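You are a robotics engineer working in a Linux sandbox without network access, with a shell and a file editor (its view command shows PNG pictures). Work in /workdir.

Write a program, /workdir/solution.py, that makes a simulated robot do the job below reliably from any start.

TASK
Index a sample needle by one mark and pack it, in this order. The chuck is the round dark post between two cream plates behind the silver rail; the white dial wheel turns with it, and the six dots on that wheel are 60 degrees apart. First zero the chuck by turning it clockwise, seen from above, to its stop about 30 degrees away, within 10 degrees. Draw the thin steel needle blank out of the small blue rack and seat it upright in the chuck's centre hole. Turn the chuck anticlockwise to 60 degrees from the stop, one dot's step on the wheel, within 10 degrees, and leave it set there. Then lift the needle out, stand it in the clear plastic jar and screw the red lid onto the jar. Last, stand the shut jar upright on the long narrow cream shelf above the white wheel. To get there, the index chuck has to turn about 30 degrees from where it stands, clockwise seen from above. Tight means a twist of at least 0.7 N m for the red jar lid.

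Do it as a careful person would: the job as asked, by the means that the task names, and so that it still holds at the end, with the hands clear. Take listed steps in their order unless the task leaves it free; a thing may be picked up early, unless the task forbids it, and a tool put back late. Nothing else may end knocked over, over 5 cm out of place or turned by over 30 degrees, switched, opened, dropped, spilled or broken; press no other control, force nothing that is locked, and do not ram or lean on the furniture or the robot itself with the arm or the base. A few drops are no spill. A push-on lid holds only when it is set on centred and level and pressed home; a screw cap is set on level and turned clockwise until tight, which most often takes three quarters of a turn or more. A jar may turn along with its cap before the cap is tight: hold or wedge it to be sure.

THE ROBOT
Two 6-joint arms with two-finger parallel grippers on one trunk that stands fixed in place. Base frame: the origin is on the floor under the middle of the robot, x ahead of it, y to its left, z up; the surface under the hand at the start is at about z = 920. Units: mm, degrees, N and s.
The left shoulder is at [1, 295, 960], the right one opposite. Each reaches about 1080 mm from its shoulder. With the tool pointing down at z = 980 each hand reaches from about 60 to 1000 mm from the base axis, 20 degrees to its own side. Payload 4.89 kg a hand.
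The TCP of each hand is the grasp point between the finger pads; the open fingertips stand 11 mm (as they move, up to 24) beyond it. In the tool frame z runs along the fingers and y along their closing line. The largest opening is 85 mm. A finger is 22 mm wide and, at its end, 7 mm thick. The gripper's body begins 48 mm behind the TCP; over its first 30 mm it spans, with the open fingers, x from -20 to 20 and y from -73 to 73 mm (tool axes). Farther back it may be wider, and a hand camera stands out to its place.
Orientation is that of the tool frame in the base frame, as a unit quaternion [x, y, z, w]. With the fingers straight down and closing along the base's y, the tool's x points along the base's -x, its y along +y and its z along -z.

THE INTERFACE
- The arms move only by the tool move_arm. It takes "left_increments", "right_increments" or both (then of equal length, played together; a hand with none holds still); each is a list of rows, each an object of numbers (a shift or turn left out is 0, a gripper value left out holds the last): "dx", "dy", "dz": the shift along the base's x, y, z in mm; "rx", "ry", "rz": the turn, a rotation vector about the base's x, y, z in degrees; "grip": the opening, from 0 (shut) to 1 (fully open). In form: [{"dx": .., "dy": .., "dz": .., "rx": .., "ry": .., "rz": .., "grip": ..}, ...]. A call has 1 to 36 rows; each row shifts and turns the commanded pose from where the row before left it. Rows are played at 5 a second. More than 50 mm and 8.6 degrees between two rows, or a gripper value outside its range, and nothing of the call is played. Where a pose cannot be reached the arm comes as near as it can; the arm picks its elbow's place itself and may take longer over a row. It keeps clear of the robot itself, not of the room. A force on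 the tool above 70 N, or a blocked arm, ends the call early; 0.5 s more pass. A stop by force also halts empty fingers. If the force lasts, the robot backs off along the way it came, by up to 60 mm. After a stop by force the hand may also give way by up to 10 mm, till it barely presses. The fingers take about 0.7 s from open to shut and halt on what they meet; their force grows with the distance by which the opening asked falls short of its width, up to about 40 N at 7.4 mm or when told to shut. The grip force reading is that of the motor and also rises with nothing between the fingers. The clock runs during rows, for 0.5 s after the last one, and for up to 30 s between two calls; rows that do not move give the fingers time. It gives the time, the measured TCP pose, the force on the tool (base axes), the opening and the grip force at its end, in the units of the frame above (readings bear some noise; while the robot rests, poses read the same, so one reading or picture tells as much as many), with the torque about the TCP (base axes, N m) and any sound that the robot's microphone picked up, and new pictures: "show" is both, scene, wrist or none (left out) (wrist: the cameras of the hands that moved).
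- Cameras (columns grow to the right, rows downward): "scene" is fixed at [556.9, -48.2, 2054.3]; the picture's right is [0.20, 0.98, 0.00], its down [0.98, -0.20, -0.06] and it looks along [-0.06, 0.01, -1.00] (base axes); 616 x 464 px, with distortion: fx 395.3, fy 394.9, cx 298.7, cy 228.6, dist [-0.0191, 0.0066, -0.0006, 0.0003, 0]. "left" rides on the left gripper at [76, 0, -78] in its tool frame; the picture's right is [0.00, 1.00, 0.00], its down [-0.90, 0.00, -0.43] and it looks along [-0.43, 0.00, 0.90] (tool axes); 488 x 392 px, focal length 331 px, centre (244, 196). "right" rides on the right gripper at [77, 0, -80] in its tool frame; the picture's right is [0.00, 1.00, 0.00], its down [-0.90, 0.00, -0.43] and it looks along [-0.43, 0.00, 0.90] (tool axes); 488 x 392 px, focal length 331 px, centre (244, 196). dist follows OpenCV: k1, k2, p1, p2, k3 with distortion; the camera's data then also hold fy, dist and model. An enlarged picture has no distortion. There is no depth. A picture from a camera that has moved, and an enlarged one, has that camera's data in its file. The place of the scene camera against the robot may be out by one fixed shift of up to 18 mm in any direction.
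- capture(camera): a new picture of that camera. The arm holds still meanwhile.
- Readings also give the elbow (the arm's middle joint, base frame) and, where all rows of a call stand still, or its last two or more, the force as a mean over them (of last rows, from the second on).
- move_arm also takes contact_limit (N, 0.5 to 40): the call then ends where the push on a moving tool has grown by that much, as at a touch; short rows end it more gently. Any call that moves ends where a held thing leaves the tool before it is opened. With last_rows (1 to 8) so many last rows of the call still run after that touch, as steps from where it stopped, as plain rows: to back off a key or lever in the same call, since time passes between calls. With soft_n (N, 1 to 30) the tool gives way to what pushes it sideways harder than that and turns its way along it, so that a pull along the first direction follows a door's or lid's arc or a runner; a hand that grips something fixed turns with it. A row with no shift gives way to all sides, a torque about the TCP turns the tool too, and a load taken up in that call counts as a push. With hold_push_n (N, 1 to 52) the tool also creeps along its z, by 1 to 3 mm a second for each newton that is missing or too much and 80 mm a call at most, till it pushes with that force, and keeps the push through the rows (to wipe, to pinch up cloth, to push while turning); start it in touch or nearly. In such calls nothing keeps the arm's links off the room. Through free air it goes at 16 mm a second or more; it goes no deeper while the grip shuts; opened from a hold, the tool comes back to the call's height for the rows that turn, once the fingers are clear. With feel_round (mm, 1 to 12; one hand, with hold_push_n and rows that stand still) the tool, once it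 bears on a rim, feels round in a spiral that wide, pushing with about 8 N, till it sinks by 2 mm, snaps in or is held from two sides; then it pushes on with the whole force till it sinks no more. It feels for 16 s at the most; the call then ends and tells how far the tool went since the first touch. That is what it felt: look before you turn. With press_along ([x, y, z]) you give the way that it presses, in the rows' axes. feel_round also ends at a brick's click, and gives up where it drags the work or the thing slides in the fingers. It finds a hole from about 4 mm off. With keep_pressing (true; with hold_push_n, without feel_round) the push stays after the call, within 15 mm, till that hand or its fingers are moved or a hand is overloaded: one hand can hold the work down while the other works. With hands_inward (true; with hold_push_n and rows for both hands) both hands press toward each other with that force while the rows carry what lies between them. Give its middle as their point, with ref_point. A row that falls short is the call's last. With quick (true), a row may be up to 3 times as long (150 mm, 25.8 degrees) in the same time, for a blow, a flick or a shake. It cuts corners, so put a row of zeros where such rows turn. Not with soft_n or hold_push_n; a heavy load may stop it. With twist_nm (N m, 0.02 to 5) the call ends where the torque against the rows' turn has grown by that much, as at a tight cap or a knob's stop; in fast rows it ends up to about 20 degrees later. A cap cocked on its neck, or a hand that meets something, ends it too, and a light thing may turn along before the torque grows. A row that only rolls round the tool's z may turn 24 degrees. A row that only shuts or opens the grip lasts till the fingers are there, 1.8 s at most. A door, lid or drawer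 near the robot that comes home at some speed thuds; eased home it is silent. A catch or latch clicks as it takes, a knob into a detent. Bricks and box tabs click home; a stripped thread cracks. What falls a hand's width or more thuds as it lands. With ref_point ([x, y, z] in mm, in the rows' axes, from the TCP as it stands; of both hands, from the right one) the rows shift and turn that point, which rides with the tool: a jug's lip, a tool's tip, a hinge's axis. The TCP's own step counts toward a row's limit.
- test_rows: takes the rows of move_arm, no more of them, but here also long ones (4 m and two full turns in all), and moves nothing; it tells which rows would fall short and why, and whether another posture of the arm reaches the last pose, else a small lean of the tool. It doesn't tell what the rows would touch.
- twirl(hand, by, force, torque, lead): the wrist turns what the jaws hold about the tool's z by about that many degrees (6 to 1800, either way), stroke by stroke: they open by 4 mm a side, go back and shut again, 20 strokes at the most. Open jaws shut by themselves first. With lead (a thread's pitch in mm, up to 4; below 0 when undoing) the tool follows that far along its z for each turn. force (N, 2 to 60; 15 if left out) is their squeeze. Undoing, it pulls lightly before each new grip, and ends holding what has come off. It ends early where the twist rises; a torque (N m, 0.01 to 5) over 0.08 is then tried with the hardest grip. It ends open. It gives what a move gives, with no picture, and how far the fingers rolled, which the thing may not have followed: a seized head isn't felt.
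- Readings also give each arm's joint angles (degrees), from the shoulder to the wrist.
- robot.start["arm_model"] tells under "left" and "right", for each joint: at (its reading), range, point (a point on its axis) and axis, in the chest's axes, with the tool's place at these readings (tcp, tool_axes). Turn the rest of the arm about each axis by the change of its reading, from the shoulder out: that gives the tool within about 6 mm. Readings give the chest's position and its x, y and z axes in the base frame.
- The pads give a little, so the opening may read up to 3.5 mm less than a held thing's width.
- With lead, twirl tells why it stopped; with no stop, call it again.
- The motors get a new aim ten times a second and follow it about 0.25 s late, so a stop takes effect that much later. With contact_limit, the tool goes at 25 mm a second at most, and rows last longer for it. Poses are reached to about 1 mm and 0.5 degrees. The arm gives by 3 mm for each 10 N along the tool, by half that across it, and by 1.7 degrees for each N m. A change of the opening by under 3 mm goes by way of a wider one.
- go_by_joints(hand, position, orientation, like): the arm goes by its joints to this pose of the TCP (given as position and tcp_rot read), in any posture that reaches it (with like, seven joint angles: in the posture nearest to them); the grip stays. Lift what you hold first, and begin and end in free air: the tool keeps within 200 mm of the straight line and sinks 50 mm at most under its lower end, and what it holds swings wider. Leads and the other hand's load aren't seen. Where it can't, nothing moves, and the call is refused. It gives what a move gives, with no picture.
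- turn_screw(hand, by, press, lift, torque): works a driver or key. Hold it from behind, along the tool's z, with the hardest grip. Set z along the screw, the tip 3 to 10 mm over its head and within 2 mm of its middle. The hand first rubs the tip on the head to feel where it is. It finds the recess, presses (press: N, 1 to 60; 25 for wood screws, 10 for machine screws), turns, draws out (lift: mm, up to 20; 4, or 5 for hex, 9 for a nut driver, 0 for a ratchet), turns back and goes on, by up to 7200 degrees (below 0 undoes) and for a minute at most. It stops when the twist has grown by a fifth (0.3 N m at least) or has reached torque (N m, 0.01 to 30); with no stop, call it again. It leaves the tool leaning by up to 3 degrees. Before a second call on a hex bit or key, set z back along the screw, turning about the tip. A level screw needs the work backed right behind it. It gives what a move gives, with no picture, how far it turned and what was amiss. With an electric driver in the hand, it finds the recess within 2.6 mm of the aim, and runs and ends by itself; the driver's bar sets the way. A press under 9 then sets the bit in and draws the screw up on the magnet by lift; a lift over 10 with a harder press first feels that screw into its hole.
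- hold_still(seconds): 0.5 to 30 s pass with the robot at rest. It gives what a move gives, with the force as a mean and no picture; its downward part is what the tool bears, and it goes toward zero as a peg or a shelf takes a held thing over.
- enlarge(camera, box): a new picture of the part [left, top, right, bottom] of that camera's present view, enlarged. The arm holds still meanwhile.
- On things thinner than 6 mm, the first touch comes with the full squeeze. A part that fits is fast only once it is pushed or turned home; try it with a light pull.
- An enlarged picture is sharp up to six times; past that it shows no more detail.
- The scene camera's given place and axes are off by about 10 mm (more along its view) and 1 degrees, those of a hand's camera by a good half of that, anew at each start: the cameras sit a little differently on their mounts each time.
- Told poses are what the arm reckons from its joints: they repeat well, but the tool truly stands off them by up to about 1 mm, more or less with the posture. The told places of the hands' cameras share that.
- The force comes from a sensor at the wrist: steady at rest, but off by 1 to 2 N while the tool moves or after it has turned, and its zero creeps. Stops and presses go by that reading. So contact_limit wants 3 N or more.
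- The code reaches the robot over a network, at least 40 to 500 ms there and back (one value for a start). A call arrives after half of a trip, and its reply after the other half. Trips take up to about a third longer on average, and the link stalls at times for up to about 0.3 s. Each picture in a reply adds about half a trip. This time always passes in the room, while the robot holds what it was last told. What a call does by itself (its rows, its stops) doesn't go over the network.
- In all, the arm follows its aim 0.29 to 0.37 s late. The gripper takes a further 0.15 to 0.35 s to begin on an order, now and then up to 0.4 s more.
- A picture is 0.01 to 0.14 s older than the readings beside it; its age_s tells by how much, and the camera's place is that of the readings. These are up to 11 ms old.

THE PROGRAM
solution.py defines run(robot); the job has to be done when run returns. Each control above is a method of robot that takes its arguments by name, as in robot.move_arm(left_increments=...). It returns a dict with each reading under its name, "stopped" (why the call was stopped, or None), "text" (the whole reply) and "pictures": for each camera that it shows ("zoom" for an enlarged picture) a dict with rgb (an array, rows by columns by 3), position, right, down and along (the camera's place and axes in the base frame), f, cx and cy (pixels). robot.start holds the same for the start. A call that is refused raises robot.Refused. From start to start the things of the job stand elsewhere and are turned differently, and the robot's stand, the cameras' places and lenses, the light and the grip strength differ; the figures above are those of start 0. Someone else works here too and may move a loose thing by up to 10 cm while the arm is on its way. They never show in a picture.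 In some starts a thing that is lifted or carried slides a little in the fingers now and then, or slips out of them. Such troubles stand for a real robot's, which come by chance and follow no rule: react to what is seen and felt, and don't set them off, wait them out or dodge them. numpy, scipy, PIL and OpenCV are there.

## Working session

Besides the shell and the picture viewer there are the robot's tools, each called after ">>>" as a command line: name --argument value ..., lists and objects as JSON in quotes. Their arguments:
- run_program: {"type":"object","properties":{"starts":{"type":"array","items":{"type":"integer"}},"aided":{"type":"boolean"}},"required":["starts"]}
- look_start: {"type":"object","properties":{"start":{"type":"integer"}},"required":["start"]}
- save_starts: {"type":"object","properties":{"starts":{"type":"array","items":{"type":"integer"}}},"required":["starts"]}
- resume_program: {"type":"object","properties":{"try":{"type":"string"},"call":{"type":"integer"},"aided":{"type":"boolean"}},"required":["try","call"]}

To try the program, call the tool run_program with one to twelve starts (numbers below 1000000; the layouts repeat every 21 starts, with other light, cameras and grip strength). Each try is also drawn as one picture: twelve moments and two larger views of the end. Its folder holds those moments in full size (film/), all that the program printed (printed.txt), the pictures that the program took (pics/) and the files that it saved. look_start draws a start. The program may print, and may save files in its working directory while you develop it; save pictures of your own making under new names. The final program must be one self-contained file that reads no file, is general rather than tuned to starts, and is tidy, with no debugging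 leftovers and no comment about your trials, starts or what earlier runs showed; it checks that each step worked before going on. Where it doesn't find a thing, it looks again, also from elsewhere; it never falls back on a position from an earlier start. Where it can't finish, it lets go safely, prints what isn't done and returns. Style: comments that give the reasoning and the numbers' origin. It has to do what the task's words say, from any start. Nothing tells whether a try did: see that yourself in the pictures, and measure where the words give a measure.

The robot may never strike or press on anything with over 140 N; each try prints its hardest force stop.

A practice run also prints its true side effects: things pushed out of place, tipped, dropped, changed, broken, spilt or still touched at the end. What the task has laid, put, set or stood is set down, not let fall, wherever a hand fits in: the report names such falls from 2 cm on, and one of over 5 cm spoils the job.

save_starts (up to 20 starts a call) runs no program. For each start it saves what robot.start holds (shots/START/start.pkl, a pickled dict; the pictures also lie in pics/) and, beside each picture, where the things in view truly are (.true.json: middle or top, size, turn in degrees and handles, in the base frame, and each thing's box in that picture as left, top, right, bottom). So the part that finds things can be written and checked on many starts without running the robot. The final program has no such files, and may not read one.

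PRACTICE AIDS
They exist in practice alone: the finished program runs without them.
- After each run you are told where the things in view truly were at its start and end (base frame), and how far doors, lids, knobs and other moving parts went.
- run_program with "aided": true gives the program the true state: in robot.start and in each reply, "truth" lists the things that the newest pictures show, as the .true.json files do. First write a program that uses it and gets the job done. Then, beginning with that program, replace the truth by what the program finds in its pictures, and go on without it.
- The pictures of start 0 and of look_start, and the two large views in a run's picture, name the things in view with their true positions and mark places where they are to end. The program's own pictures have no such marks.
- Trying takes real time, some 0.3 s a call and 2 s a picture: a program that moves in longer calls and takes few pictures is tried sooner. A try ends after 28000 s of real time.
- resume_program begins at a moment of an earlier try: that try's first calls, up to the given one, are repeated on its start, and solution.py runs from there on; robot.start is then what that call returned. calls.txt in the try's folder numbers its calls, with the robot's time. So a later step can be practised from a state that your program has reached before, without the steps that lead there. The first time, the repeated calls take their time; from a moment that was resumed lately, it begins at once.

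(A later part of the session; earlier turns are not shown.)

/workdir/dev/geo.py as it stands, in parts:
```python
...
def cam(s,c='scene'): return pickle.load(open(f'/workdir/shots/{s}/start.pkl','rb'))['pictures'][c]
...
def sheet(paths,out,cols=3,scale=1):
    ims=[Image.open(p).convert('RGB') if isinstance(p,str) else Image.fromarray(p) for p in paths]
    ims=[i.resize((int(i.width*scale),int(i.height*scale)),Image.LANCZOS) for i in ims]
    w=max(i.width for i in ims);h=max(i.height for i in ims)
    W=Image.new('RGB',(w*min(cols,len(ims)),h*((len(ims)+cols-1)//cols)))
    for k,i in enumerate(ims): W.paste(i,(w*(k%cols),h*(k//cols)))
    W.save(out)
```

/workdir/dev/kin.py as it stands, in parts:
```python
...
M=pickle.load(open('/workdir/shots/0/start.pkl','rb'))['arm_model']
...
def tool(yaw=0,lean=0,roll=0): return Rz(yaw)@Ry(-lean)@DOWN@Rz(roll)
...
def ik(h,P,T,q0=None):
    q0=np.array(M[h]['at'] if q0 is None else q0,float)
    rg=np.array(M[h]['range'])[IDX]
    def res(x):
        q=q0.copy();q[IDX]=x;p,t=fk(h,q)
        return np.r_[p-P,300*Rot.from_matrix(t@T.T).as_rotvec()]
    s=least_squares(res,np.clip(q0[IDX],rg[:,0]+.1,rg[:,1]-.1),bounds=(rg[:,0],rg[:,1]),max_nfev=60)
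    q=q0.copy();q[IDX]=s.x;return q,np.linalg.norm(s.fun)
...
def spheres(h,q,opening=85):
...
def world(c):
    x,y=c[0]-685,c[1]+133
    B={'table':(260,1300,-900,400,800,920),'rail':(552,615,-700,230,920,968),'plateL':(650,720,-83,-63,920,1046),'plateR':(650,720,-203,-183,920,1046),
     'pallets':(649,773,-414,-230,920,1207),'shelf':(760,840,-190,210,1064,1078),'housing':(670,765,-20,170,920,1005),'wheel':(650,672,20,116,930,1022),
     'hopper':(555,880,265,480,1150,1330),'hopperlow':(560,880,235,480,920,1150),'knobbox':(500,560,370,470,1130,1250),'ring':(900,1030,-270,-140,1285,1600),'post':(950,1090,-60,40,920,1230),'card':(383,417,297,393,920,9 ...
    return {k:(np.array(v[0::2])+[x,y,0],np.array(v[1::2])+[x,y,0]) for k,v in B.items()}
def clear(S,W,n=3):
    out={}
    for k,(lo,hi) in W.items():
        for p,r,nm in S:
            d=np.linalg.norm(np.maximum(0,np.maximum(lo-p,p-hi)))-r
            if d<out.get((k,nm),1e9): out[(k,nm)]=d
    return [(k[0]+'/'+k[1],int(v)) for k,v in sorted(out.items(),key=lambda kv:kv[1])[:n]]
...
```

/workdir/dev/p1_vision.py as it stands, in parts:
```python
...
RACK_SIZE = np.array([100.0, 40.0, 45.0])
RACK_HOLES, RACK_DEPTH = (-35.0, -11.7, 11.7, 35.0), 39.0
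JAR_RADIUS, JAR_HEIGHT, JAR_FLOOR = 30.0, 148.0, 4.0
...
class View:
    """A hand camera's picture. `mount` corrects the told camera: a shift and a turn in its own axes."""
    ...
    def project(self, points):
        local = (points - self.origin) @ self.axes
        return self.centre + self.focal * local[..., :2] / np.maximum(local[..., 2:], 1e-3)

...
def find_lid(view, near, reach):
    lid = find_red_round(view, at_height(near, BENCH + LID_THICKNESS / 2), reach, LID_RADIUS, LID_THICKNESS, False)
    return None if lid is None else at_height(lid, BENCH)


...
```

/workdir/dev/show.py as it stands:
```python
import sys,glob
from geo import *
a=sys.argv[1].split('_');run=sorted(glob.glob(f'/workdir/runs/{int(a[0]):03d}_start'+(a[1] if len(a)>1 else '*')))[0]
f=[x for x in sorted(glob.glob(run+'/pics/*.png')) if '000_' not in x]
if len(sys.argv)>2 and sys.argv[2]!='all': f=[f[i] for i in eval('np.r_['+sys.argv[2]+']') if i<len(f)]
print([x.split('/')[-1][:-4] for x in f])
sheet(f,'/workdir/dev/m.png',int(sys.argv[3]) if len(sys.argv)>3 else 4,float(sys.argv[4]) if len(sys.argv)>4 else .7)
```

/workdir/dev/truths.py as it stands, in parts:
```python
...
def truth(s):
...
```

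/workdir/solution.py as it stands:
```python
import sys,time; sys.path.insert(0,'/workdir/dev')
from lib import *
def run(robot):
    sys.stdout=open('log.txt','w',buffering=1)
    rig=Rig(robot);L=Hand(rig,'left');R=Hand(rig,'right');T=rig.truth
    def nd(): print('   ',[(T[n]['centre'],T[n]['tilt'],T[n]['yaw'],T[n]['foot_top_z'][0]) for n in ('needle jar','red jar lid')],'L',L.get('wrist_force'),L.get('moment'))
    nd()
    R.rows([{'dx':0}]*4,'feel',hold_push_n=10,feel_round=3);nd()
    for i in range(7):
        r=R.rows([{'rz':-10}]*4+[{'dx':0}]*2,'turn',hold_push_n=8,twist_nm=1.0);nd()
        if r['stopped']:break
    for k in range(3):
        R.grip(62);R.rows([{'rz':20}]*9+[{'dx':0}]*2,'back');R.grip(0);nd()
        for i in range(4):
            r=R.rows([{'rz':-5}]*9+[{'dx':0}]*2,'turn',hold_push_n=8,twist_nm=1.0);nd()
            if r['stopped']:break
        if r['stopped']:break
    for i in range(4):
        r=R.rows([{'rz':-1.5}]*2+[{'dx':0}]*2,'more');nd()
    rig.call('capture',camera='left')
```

```bash
cd /workdir/dev && python3 show.py 5 all 6 0.62; cat ../runs/005_start12/solution.py; cat ../runs/006_start12/solution.py; cat ../runs/007_start1/solution.py
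```

```text
['006_right', '006_scene', '008_zoom', '011_zoom', '013_zoom', '015_right', '015_scene', '016_right', '016_scene', '017_zoom', '018_right', '019_right', '020_right', '022_right', '026_zoom', '028_right', '030_right', '031_zoom', '032_right', '034_zoom', '035_right', '036_zoom']
import sys; sys.path.insert(0,'/workdir/dev')
from lib import *
def run(robot):
    rig=Rig(robot);L=Hand(rig,'left');R=Hand(rig,'right');T=rig.truth
    C=np.array(T['index chuck']['centre']);C[2]=1030
    import kin
    R.go([400,-280,1280])
    q0=L.get('joint angles');q,e=kin.ik('left',[330,300,1250],tool(-30,80,180),[30,-30,0,110,0,-90,0])
    for f in (.35,.7,1):
        qq=q0+(q-q0)*f;P,Tm=kin.fk('left',qq)
        try: r=rig.call('go_by_joints',hand='left',position=list(P),orientation=list(Rot.from_matrix(Tm).as_quat()),like=list(qq));L.log('flip',r)
        except robot.Refused as e: print('refused',f,e)
    R.go(C+[-100,20,170],tool(0,0),show='both')
    R.go(C+[0,10,90],tool(-70,0),opening=70);R.zoom(C,75)
    R.go(C+[-10,0,90],tool(0,0));R.zoom(C,75)
    def pose(yaw,up=0):
        Rm=tool(yaw,45);return C+[0,0,-10+up]-Rm@[11,0,20],Rm
    R.go(*pose(-15,50));R.zoom(C,75)
    R.go(*pose(-15,15))
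    R.go(*pose(-15),step=3,contact_limit=6,show='both')
    R.grip(0,show='both')
    rig.call('enlarge',camera='scene',box=[180,210,300,306])
    for i in range(5):
        r=R.rows([{'rz':-2}]*4+[{'dx':0}]*2,'cw',ref_point=list(C-[0,0,5]-R.p),twist_nm=0.8,show='wrist');print(T['index chuck']['now'])
        if r['stopped']:break
    R.grip(70)
    R.go(R.p+[0,0,50]);R.zoom(C,75);print(T['index chuck']['now'])
    N=np.array(T['needle blank']['centre'])
    R.go(C+[-100,0,170],tool(0,0))
    R.go([N[0],N[1],1170],tool(0,0),show='wrist',opening=40)
    R.go([N[0]+30,N[1],1110],tool(0,0),show='wrist');R.zoom(N+[0,0,20],80)
    R.go([N[0],N[1]+30,1110],tool(80,0),show='wrist');R.zoom(N+[0,0,20],80)
    R.go([N[0]-10,N[1],1090],tool(0,25),show='wrist');R.zoom(N+[0,0,20],100)
import sys; sys.path.insert(0,'/workdir/dev')
from lib import *
import kin
def run(robot):
    rig=Rig(robot);L=Hand(rig,'left');R=Hand(rig,'right');T=rig.truth
    C=np.array(T['index chuck']['centre']);C[2]=1038
    def nd(): t=T['needle blank'];print('   needle',t['centre'],t['tilt'],t['foot_top_z'],'chuck',T['index chuck']['now'])
    q0=L.get('joint angles');q=np.array([-45,-40,0,125,-10,-90,0.])
    for f in (.35,.7,1):
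        qq=q0+(q-q0)*f;P,Tm=kin.fk('left',qq)
        try: r=rig.call('go_by_joints',hand='left',position=list(P),orientation=list(Rot.from_matrix(Tm).as_quat()),like=list(qq));L.log('flip',r)
        except robot.Refused as e: print('refused',f,e)
    def pose(yaw,up=0):
        Rm=tool(yaw,32);return C+[0,0,-9+up]-Rm@[4,0,20],Rm
    def stroke(y0,by,back=False):
        p,Rm=pose(y0)
        R.go(p-Rm[:,2]*25,Rm,opening=68)
        R.go(p,Rm,step=3,contact_limit=6)
        R.grip(0)
        n=int(abs(by)/2)
        R.rows([{'rz':by/n}]*n+[{'dx':0}]*2,'turn',ref_point=list(C-[0,0,5]-R.p),twist_nm=0.6,show='wrist');nd()
        R.grip(68);R.go(R.p-R.R[:,2]*25)
    R.go(C+[-60,60,170],tool(-30,0))
    p,Rm=pose(-60);R.go(p-Rm[:,2]*70,Rm);R.zoom(C,75)
    stroke(-60,-38)
    R.go(R.p-R.R[:,2]*50);R.zoom(C,75)
    N=np.array(T['needle blank']['centre']);top=np.array([368,108,1046]);ax=(top-N)/60
    R.go(C+[-60,60,150],tool(-40,0))
    R.go(top+[0,0,110],tool(0,0),opening=24)
    Rn=Rot.align_vectors([-ax],[-Z])[0].as_matrix()@tool(0,0)
    R.go(top+ax*35,Rn);R.go(top-ax*12,Rn,step=10);R.grip(0,show='wrist');R.zoom(R.p,35)
    R.go(R.p+ax*50,step=5,contact_limit=10,show='wrist');nd();R.zoom(R.p+R.R[:,2]*100,50)
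    R.go([R.p[0],R.p[1],1200],tool(0,0))
    R.go([560,R.p[1]-60,1110],show='wrist');R.zoom(R.p+R.R[:,2]*100,50);nd()
    R.go(C+[-60,60,160])
    R.go(C+[0,0,108+5]);R.go(C+[0,0,108+4],show='wrist');R.zoom(C,40);nd()
    R.go([C[0],C[1],1000+108-4],step=2,contact_limit=4,show='wrist');nd()
    R.grip(24);R.go(R.p+[0,0,60],step=10,show='wrist');R.zoom(C+[0,0,50],75);nd()
    R.go(C+[0,-20,140],tool(-80,0));R.zoom(C+[0,0,50],75)
    R.go(C+[0,60,140],tool(-94,10))
    p,Rm=pose(-94);R.go(p-Rm[:,2]*110,Rm,opening=68)
    stroke(-94,30);stroke(-94,30)
    R.go(R.p-R.R[:,2]*90,show='wrist');R.zoom(C,75);nd()
    R.go(C+[0,0,150],tool(-60,0),show='wrist');R.zoom(C+[0,0,50],75);nd()
    R.go(C+[20,0,150],tool(0,0),show='wrist');R.zoom(C+[0,0,50],75);nd()
import sys,time; sys.path.insert(0,'/workdir/dev')
from lib import *
import kin
def run(robot):
    print(time.ctime())
    sys.stdout=open('log.txt','w',buffering=1)
    rig=Rig(robot);L=Hand(rig,'left');R=Hand(rig,'right');T=rig.truth
    C=np.array(T['index chuck']['centre']);C[2]=1039
    def nd(): print('   ',[(T[n]['centre'],T[n]['tilt'],T[n]['yaw'],T[n]['foot_top_z']) for n in ('needle blank','needle jar','red jar lid')])
    def joints(qq):
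        P,Tm=kin.fk('left',qq)
        try: r=rig.call('go_by_joints',hand='left',position=list(P),orientation=list(Rot.from_matrix(Tm).as_quat()),like=list(qq));L.log('flip',r)
        except robot.Refused as e: print('refused',qq,e)
    joints([-45,-30,0,100,20,10,0.]);joints([-45,-40,0,125,-10,-90,0.])
    N=np.array(T['needle blank']['centre']);top=N+[2,-3,60];ax=(top-N)/60
    R.go(top+[0,0,110],tool(0,0),opening=24,show='wrist');R.zoom(top-[0,0,30],75)
    Rn=tool(0,0)
    R.go(top+[0,0,13],Rn,step=20);R.grip(0)
    R.go(R.p+[0,0,175]);J=np.array(T['needle jar']['centre']);J[2]=1068
    R.go(J+[0,0,133+20],show='wrist');R.zoom(J,90);nd()
    R.go(J+[0,0,30],show='wrist')
    R.go(J+[0,0,-8],step=2,contact_limit=4,show='wrist');nd()
    R.go(R.p+[0,0,2]);R.grip(8,show='wrist');nd()
    R.go(J+[0,0,90],show='wrist');R.zoom(J,90);nd()
    D=np.array(T['red jar lid']['centre']);D[2]=935
    R.go(D+[30,0,200],opening=75,show='wrist')
    R.go(D+[0,0,50],show='wrist');R.go(D+[0,0,10],step=5,contact_limit=8);R.grip(0,show='wrist');R.go(D+[0,0,220])
    R.go(J+[50,0,100],tool(60,0),show='wrist');nd()
    Rl=tool(-30,83,180);G=np.r_[J[:2],1005]-Rl[:,2]*6
    L.go(G-Rl[:,2]*110+[0,0,130],Rl);L.go(G-Rl[:,2]*80,show='wrist');L.go(G,step=10);L.grip(0,show='both');nd()
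    R.go(J+[0,0,40],tool(120,0));rig.call('capture',camera='left')
    R.go(J+[0,0,10],step=2,contact_limit=5,show='wrist');nd();rig.call('capture',camera='left')
    for i in range(3):
        r=rig.call('twirl',hand='right',by=540,force=40,torque=0.95,lead=3);R.log('twirl',r);rig.call('capture',camera='left');nd()
        if r['stopped']: break
    R.grip(70);R.go(J+[0,0,110],tool(20,0));L.grip(85);L.go(G-Rl[:,2]*90);L.go(L.p+[0,0,130]);L.go([400,570,1200],tool(45,83,180));nd()
    Rr=tool(20,45);G=np.r_[J[:2],1030]
    R.go(G-Rr[:,2]*110,Rr,opening=85,show='wrist');R.go(G,step=15);R.grip(0,show='both');nd()
    R.go(R.p+[0,0,190]);S=np.array(T['narrow feed shelf']['top'])
    R.go(S+[0,0,110+30],tool(0,45),show='both');R.go(S+[0,0,105],step=3,contact_limit=5);R.grip(85);R.go(R.p-R.R[:,2]*110,show='both');nd()
```

View /workdir/dev/m.png

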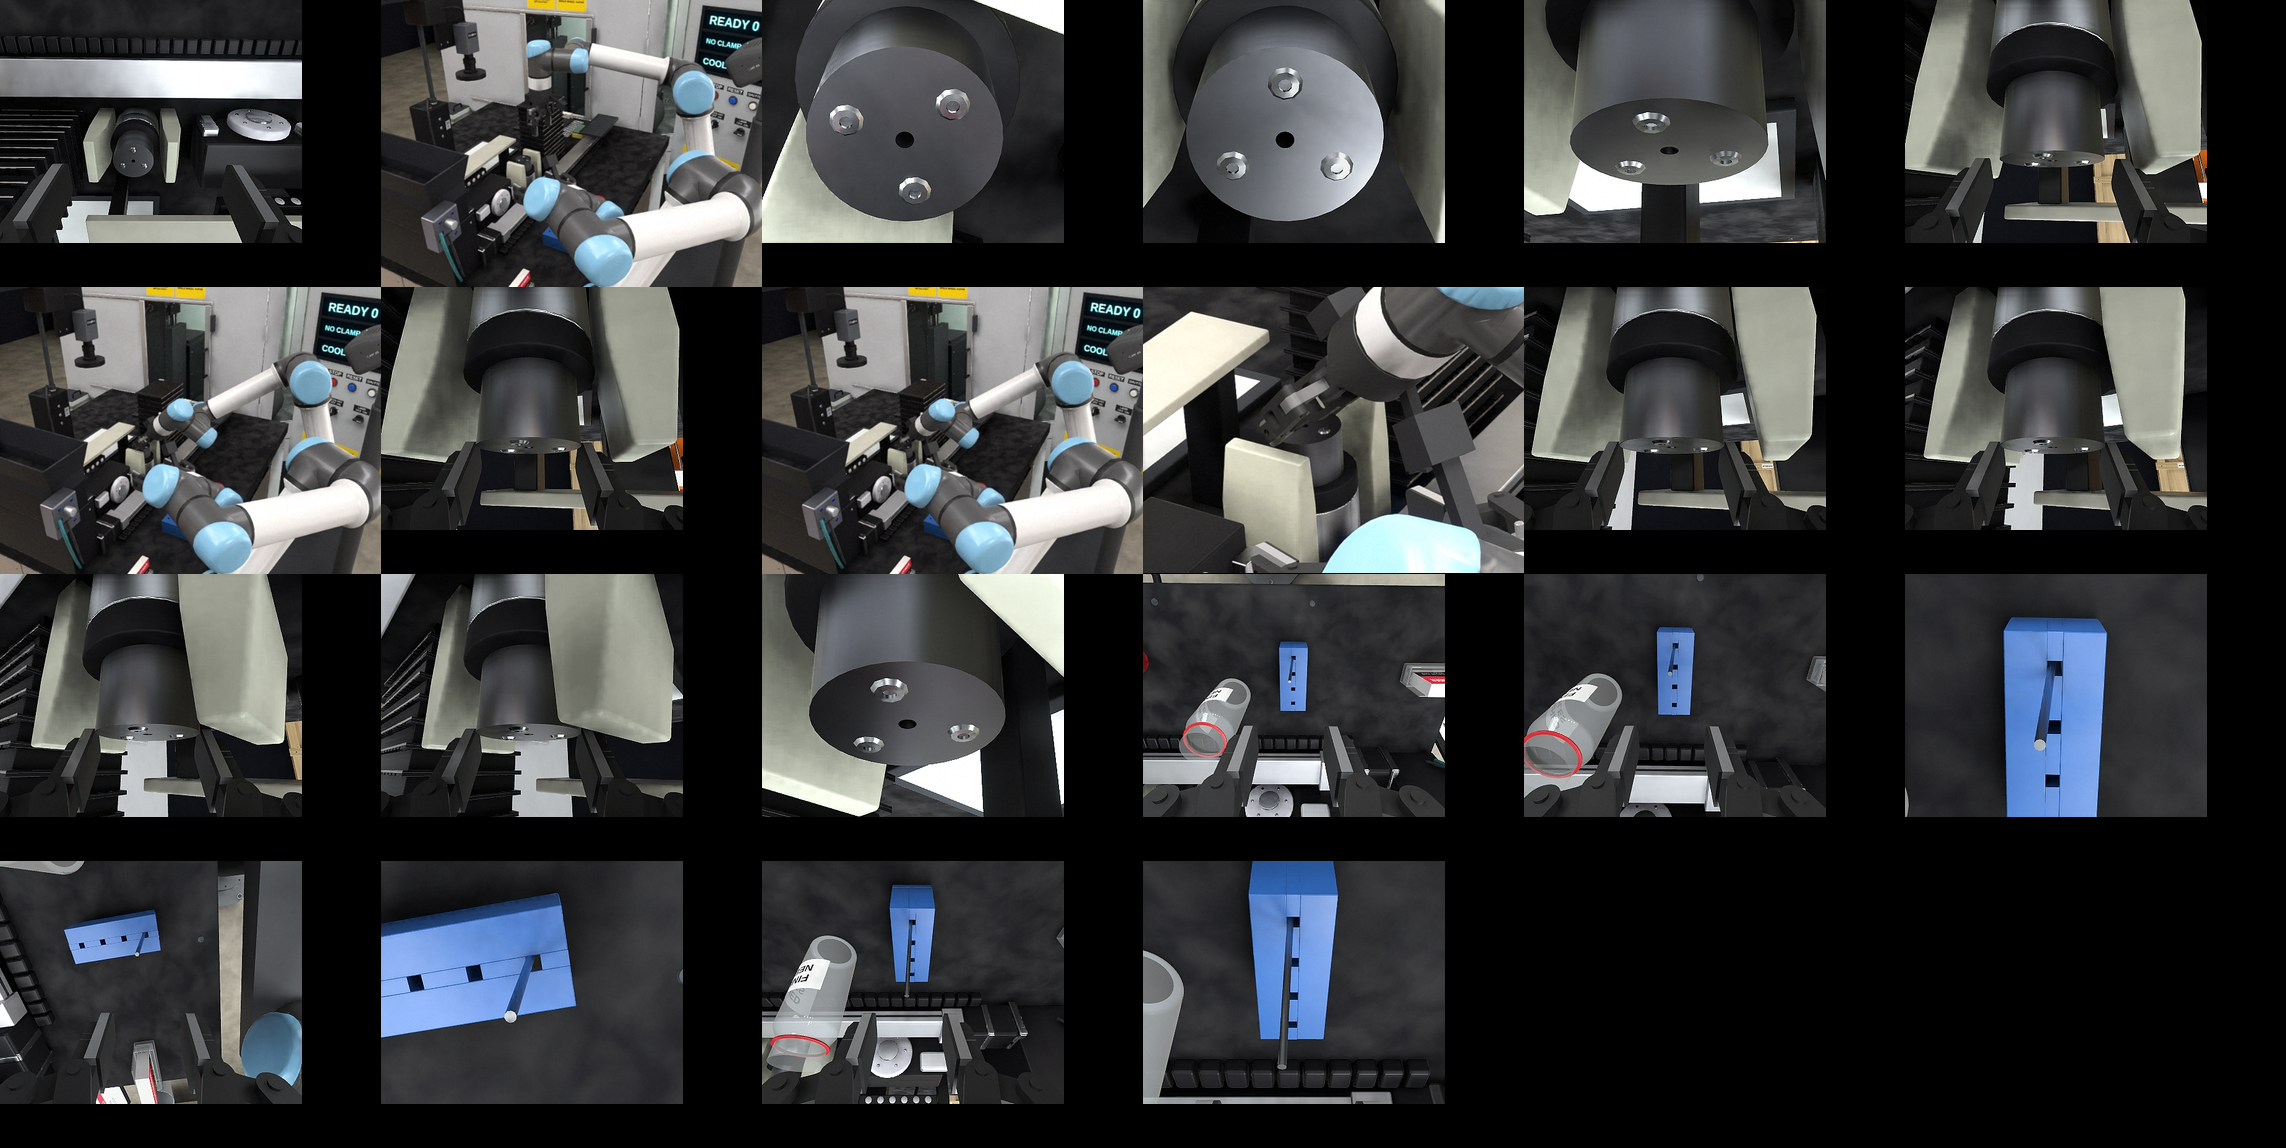

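```bash
cd /workdir/dev && python3 show.py 6 3:14 4 0.8; cp m.png m2.png; python3 show.py 7_4 0:18 6 0.62
```

```text
['025_right', '026_zoom', '027_right', '029_zoom', '031_right', '032_zoom', '036_right', '037_zoom', '038_right', '041_right', '042_zoom']
['004_right', '005_zoom', '010_right', '011_zoom', '012_right', '014_right', '017_right', '018_right', '019_zoom', '020_right', '021_right', '024_right', '027_right', '030_left', '032_left', '032_scene', '034_left', '035_right']
```

View /workdir/dev/m2.png

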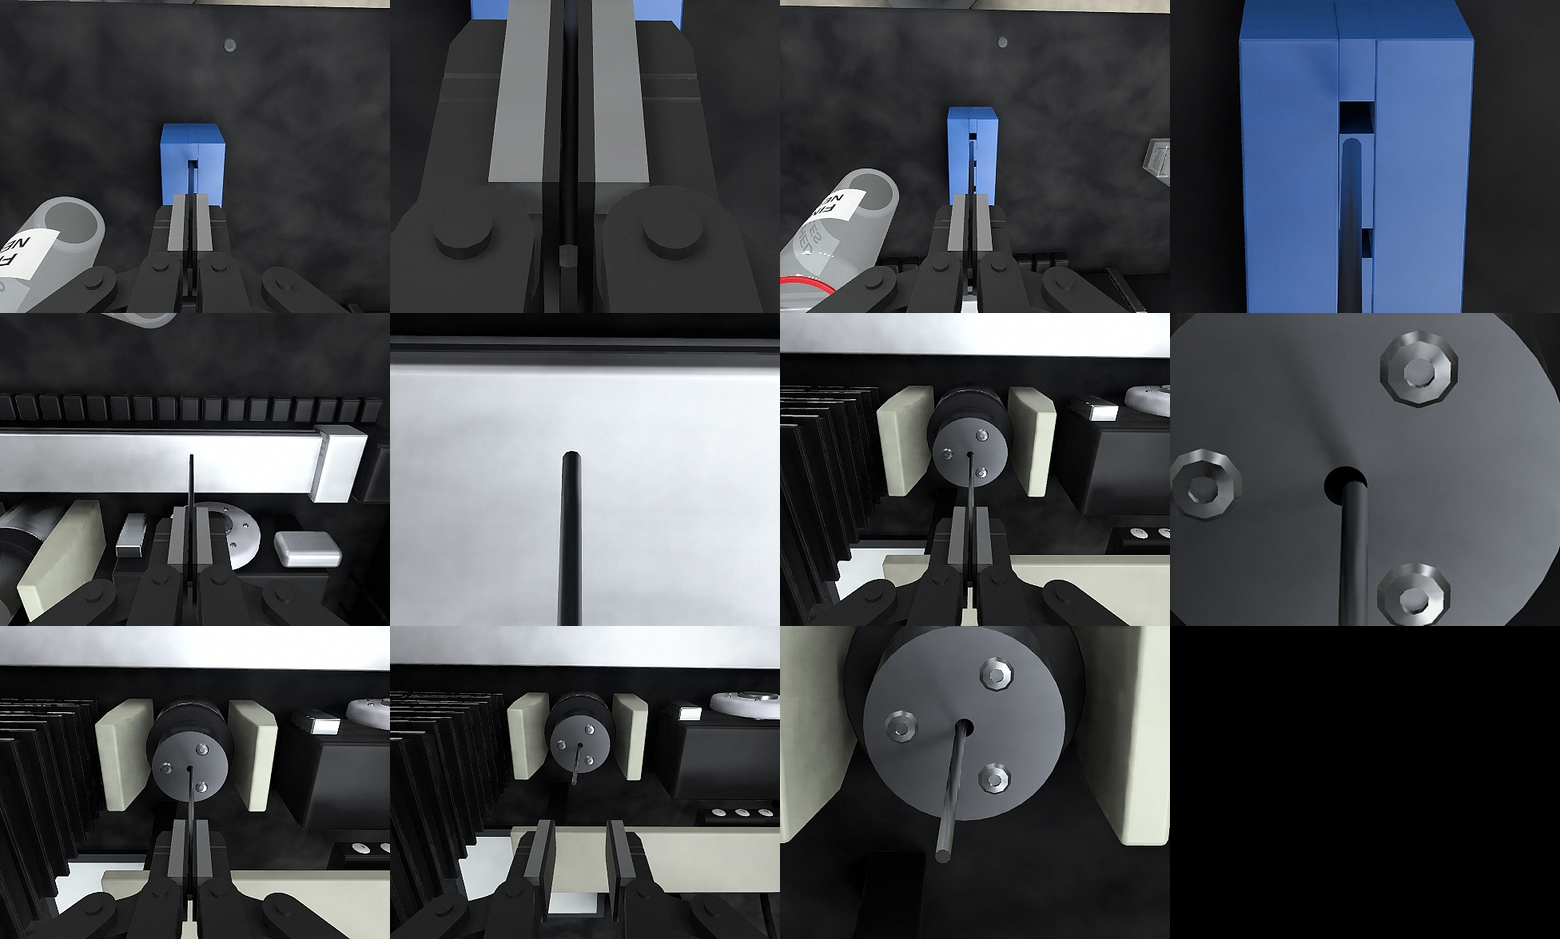

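View /workdir/dev/m.png

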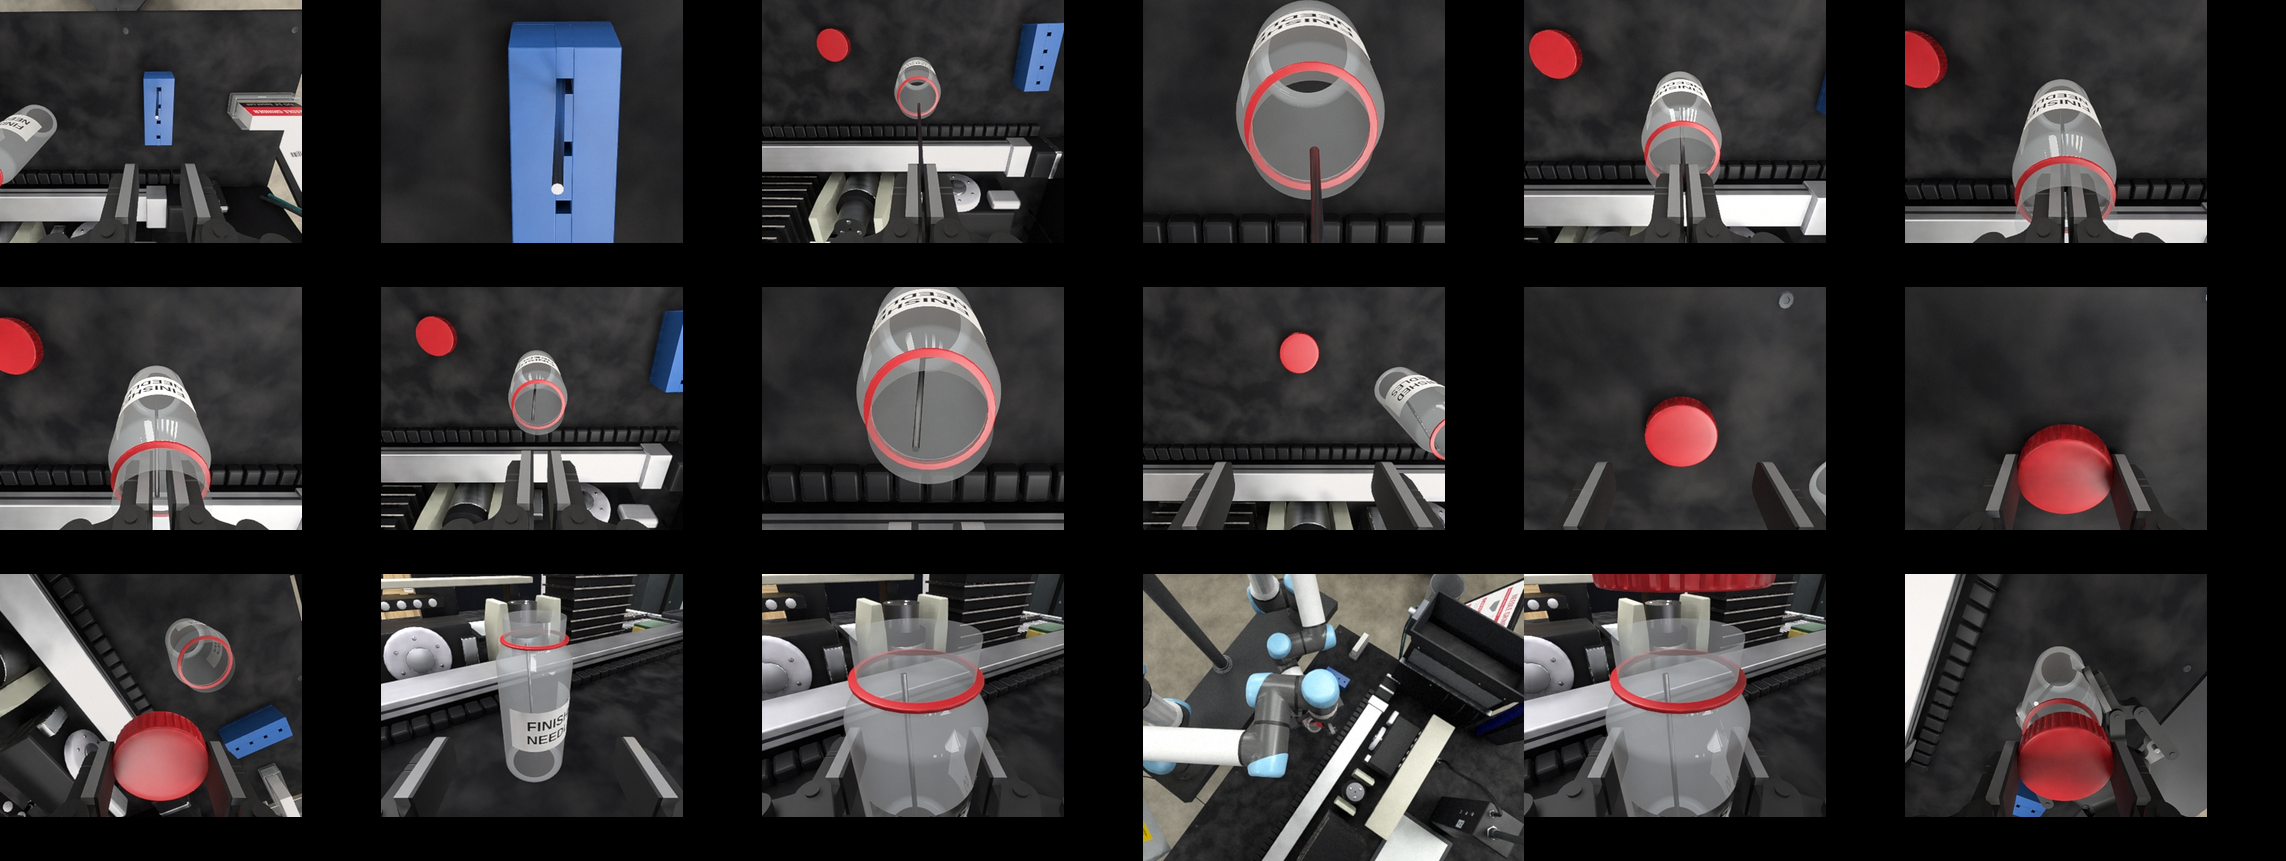

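```bash
cd /workdir/dev && sed -i 's/(-35.0, -11.7, 11.7, 35.0)/(-36.0, -12.0, 12.0, 36.0)/' p1_vision.py && cat > tv2.py <<'E'
import p1_vision as V
from p1_vision import *
import geo,truths,time,glob
np.set_printoptions(precision=1,suppress=True,linewidth=200)
ls=V.least_squares
def spy(*a,**k):
    r=ls(*a,**k);print('    fit',r.x,np.sum(abs(r.fun)<1),len(r.fun));return r
V.least_squares=spy
ims=[]
for s in range(21):
    T=truths.truth(s);v=View(geo.cam(s,'right'));t=np.array(T['red jar lid']['centre']) if 'red jar lid' in T else np.array([380,-150,927.])
    print(s,t,v.project(t));print('  ',find_lid(v,t,60))
    u,w=v.project(t).astype(int);im=np.pad(v.picture['rgb'],((60,60),(60,60),(0,0)))
    if 0<u<488 and 0<w<392: ims.append(cv2.resize(im[w+20:w+100,u+20:u+100],None,fx=3,fy=3))
geo.sheet(ims,'m.png',7)
E
python3 tv2.py | head -60
```

```text
0 [ 380. -200.  927.] [244.  134.6]
    fit [ 384.2 -202.7   27.3] 72 72
   [ 384.2 -202.7  920. ]
1 [ 380. -150.  927.] [251.8 128.1]
    fit [ 377.4 -150.3   27.8] 72 72
   None
2 [ 380. -150.  927.] [336.2  98.7]
    fit [ 386.5 -152.5   28.4] 72 72
   None
3 [ 380. -200.  927.] [274.4  80.3]
    fit [ 378.4 -195.9   28.2] 72 72
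   None
4 [ 380. -150.  927.] [249.3 117.3]
    fit [ 387.4 -141.8   29. ] 72 72
   None
5 [ 380. -200.  927.] [375.2  63.1]
    fit [ 380.3 -193.5   28.4] 69 72
   None
6 [ 380. -150.  927.] [269.5 123.5]
    fit [ 383.9 -151.1   28.5] 72 72
   None
7 [ 380. -150.  927.] [293.5 145.5]
    fit [ 384.  -144.6   28.2] 72 72
   None
8 [ 380. -150.  927.] [257.7 117. ]
    fit [ 383.1 -156.8   27.7] 72 72
   None
9 [ 380. -150.  927.] [237.1 110.8]
    fit [ 379.2 -163.    27.3] 70 72
   [ 379.2 -163.   920. ]
10 [ 380. -150.  927.] [244.4 125. ]
    fit [ 365.5 -151.5   27.5] 72 72
   None
11 [ 380. -150.  927.] [347.1 104.8]
    fit [ 382.6 -147.3   28.2] 72 72
   None
12 [ 380. -150.  927.] [257.7 124.2]
    fit [ 381.  -155.1   27.6] 72 72
   None
13 [ 380. -150.  927.] [277.4 133.9]
    fit [ 383.  -156.7   27.6] 72 72
   None
14 [ 380. -150.  927.] [393.6  37.6]
    fit [ 387.1 -155.6   26.6] 68 72
   [ 387.1 -155.6  920. ]
15 [ 380. -150.  927.] [281.4 135. ]
    fit [ 368.4 -150.7   28.2] 72 72
   None
16 [ 380. -200.  927.] [328.1 119.3]
    fit [ 366.5 -195.7   28.1] 71 72
   None
17 [ 380. -150.  927.] [284.6 132.4]
    fit [ 392.1 -152.7   27.9] 72 72
   None
18 [ 430. -200.  927.] [251.4 162.5]
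    fit [ 431.5 -200.5   29.4] 67 72
   None
19 [ 380. -150.  927.] [234.5 110.8]
    fit [ 376.3 -150.    27.7] 71 72
   None
```

View /workdir/dev/m.png

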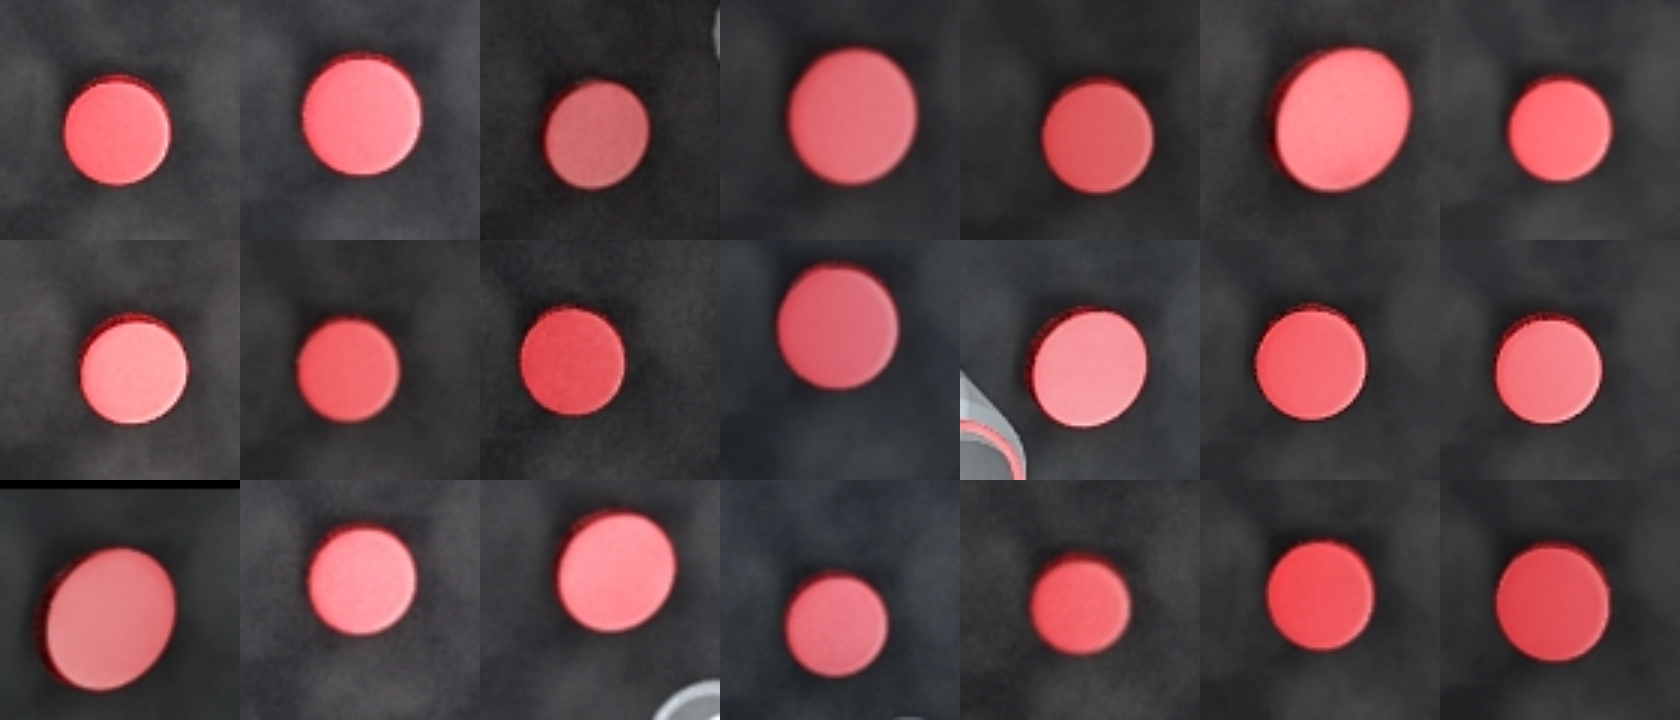

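```bash
cd /workdir/dev && cat > k4.py <<'E'
from kin import *
np.set_printoptions(precision=0,suppress=True,linewidth=200)
print(np.array(M['left']['range']))
q0=[-45,-40,0,125,-10,-90,0.]
for c in [(685,-133),(685,-183),(735,-183),(635,-233),(785,-233)]:
    W=world(c);S=np.array([c[0]+115,c[1]+143,1078+98])
    for yaw in (-45,-30,-15,0):
        T=tool(yaw,83,180);q,e=ik('left',S-T[:,2]*10,T,q0);print(c,yaw,q,round(e),clear(spheres('left',q,60),W))
print()
W=world((685,-183))
for x in (300,400,490):
  for y in (-330,-229,-100,0,104,200):
    out=[]
    for yaw in (-75,-60,-45,-30,-15):
        T=tool(yaw,83,180);G=np.array([x,y,1018.])
        q,e=ik('left',G-T[:,2]*10,T,q0);q2,e2=ik('left',G-T[:,2]*80,T,q0)
        out.append(f"{yaw}:{'ok' if max(e,e2)<1 else 'XX'} j1 {q[0]:.0f} el {q2[3]:.0f} w {q2[4]:.0f},{q2[5]:.0f} c{min(clear(spheres('left',q),W)[0][1],clear(spheres('left',q2),W)[0][1])}")
    print(x,y,' | '.join(out))
E
python3 k4.py
```

```text
[[-170.  170.]
 [ -95.  112.]
 [   0.    0.]
 [   2.  164.]
 [ -66.  273.]
 [-170.  170.]
 [-175.  175.]]
(685, -133) -45 [ 10.  31.   0.  62.  -6. -55.  -5.] 0 [('hopper/w1', -44), ('hopper/fore', -42), ('hopper/w3', 18)]
(685, -133) -30 [ 16.  28.   0.  66.  -3. -76.  -2.] 0 [('hopper/w1', -44), ('hopper/fore', -42), ('shelf/box', 55)]
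(685, -133) -15 [ 22.  30.   0.  63.  -4. -97.   1.] 0 [('hopper/fore', 8), ('hopper/w1', 9), ('shelf/box', 61)]
(685, -133) 0 [  28.   35.    0.   55.   -8. -118.    4.] 0 [('hopper/fore', 59), ('shelf/box', 66), ('hopper/w1', 82)]
(685, -183) -45 [ 14.  34.   0.  57.  -7. -60.  -4.] 0 [('hopper/w1', -44), ('hopper/fore', -42), ('hopper/w3', 18)]
(685, -183) -30 [ 20.  32.   0.  60.  -5. -80.  -1.] 0 [('hopper/w1', -44), ('hopper/fore', -42), ('knobbox/fore', 47)]
(685, -183) -15 [  26.   35.    0.   56.   -7. -101.    1.] 0 [('hopper/fore', 0), ('hopper/w1', 15), ('shelf/box', 61)]
(685, -183) 0 [  32.   42.    0.   44.  -12. -121.    4.] 0 [('hopper/fore', 50), ('shelf/box', 66), ('shelf/body', 83)]
(735, -183) -45 [ 13.  42.   0.  43. -13. -59.  -4.] 0 [('hopper/w1', -44), ('hopper/fore', -42), ('knobbox/fore', 5)]
(735, -183) -30 [ 19.  40.   0.  48. -10. -79.  -1.] 0 [('hopper/w1', -44), ('hopper/fore', -42), ('knobbox/fore', 42)]
(735, -183) -15 [ 24.  42.   0.  44. -11. -99.   1.] 0 [('hopper/fore', 4), ('hopper/w1', 12), ('shelf/box', 61)]
(735, -183) 0 [  30.   50.    0.   30.  -19. -119.    4.] 0 [('hopper/fore', 55), ('shelf/box', 66), ('shelf/body', 83)]
(635, -233) -45 [ 20.  31.   0.  62.  -5. -66.  -3.] 0 [('hopper/w1', -44), ('hopper/fore', -42), ('hopper/w3', 18)]
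(635, -233) -30 [ 26.  31.   0.  62.  -4. -86.  -0.] 0 [('hopper/w1', -44), ('hopper/fore', -42), ('knobbox/fore', 38)]
(635, -233) -15 [  33.   34.    0.   57.   -6. -107.    2.] 0 [('hopper/fore', -8), ('hopper/w1', 24), ('shelf/box', 61)]
(635, -233) 0 [  38.   42.    0.   44.  -13. -127.    5.] 0 [('hopper/fore', 36), ('shelf/box', 66), ('shelf/body', 83)]
(785, -233) -45 [ 16.  64.   0.   2. -31. -62.  -4.] 3 [('hopper/w1', -44), ('hopper/fore', -42), ('knobbox/fore', -23)]
(785, -233) -30 [ 21.  58.   0.  15. -25. -81.  -1.] 0 [('hopper/w1', -44), ('hopper/fore', -42), ('knobbox/fore', 20)]
(785, -233) -15 [  26.   64.    0.    2.  -30. -101.    1.] 4 [('hopper/fore', -1), ('hopper/w1', 12), ('shelf/box', 61)]
(785, -233) 0 [  30.   66.    0.    2.  -27. -118.    2.] 29 [('hopper/fore', 43), ('hopper/w1', 61), ('shelf/box', 67)]

300 -330 -75:ok j1 57 el 104 w 25,-69 c49 | -60:ok j1 64 el 102 w 25,-94 c49 | -45:ok j1 70 el 94 w 21,-118 c50 | -30:XX j1 -76 el 39 w -66,14 c26 | -15:XX j1 -78 el 28 w -66,9 c26
300 -229 -75:ok j1 49 el 119 w 27,-59 c49 | -60:ok j1 58 el 119 w 28,-87 c49 | -45:ok j1 66 el 112 w 26,-114 c50 | -30:XX j1 -79 el 62 w -66,22 c26 | -15:XX j1 -80 el 41 w -54,17 c24
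300 -100 -75:ok j1 34 el 135 w 23,-38 c49 | -60:ok j1 45 el 137 w 26,-70 c49 | -45:XX j1 57 el 153 w -66,-2 c50 | -30:XX j1 -49 el 146 w -66,-9 c46 | -15:XX j1 -51 el 138 w -66,-16 c42
300 0 -75:ok j1 13 el 142 w -8,-9 c49 | -60:ok j1 25 el 148 w 11,-37 c49 | -45:XX j1 43 el 159 w -66,-7 c50 | -30:XX j1 -50 el 148 w -66,-15 c45 | -15:XX j1 -51 el 141 w -66,-25 c43
300 104 -75:XX j1 -22 el 164 w -66,-37 c7 | -60:XX j1 -21 el 164 w -59,-15 c32 | -45:XX j1 4 el 152 w -10,-47 c50 | -30:XX j1 -52 el 151 w -36,-40 c41 | -15:XX j1 -52 el 144 w -59,-38 c41
300 200 -75:XX j1 -59 el 164 w -66,-65 c31 | -60:XX j1 -56 el 164 w -66,-62 c22 | -45:XX j1 -48 el 152 w -8,-87 c30 | -30:XX j1 -9 el 153 w -8,-96 c55 | -15:ok j1 -30 el 151 w -30,-73 c61
400 -330 -75:ok j1 48 el 97 w 22,-60 c49 | -60:ok j1 55 el 98 w 23,-84 c49 | -45:ok j1 61 el 92 w 21,-108 c49 | -30:XX j1 67 el 39 w -66,15 c25 | -15:XX j1 71 el 27 w -66,8 c23
400 -229 -75:ok j1 40 el 111 w 25,-50 c49 | -60:ok j1 47 el 113 w 27,-75 c49 | -45:ok j1 55 el 109 w 26,-102 c49 | -30:XX j1 -86 el 100 w 22,-127 c14 | -15:XX j1 -87 el 43 w -66,15 c8
400 -100 -75:ok j1 25 el 125 w 22,-31 c49 | -60:ok j1 34 el 130 w 27,-57 c49 | -45:ok j1 44 el 128 w 29,-89 c49 | -30:ok j1 54 el 121 w 27,-118 c49 | -15:XX j1 61 el 140 w -66,-7 c37
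400 0 -75:ok j1 9 el 129 w 3,-12 c31 | -60:ok j1 16 el 139 w 20,-34 c49 | -45:ok j1 29 el 141 w 24,-68 c49 | -30:ok j1 42 el 135 w 27,-106 c49 | -15:XX j1 53 el 146 w -66,-12 c37
400 104 -75:ok j1 -13 el 144 w 58,16 c3 | -60:ok j1 -10 el 150 w -50,-8 c28 | -45:ok j1 2 el 150 w -3,-17 c32 | -30:ok j1 21 el 148 w 15,-75 c49 | -15:XX j1 39 el 149 w -66,-16 c33
400 200 -75:ok j1 -34 el 139 w 46,34 c0 | -60:ok j1 -38 el 148 w 35,33 c7 | -45:XX j1 -38 el 164 w -66,-23 c19 | -30:XX j1 -22 el 152 w -14,-24 c18 | -15:ok j1 11 el 152 w -22,-45 c16
490 -330 -75:ok j1 42 el 87 w 18,-53 c41 | -60:ok j1 48 el 91 w 20,-76 c43 | -45:ok j1 54 el 87 w 19,-100 c47 | -30:ok j1 59 el 77 w 14,-122 c49 | -15:ok j1 64 el 59 w 3,-143 c49
490 -229 -75:ok j1 34 el 101 w 21,-44 c16 | -60:ok j1 40 el 106 w 25,-67 c43 | -45:ok j1 47 el 104 w 25,-93 c47 | -30:XX j1 54 el 67 w -66,32 c-16 | -15:ok j1 60 el 83 w 14,-139 c49
490 -100 -75:ok j1 20 el 113 w 19,-28 c-8 | -60:ok j1 27 el 121 w 26,-51 c43 | -45:ok j1 35 el 122 w 28,-78 c47 | -30:ok j1 44 el 117 w 28,-107 c49 | -15:ok j1 52 el 106 w 23,-132 c49
490 0 -75:ok j1 7 el 116 w 5,-13 c-18 | -60:ok j1 12 el 129 w 23,-33 c24 | -45:ok j1 21 el 133 w 27,-60 c47 | -30:ok j1 32 el 130 w 28,-93 c49 | -15:ok j1 43 el 122 w 27,-123 c49
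490 104 -75:ok j1 -10 el 138 w 88,10 c-38 | -60:ok j1 -7 el 130 w 1,-11 c0 | -45:ok j1 1 el 140 w 19,-33 c5 | -30:ok j1 14 el 142 w 23,-68 c33 | -15:ok j1 28 el 136 w 27,-107 c49
490 200 -75:ok j1 -25 el 128 w 55,22 c10 | -60:ok j1 -25 el 143 w 67,13 c0 | -45:ok j1 -22 el 140 w -23,-7 c0 | -30:ok j1 -11 el 148 w 9,-28 c0 | -15:ok j1 6 el 146 w 18,-77 c0
```

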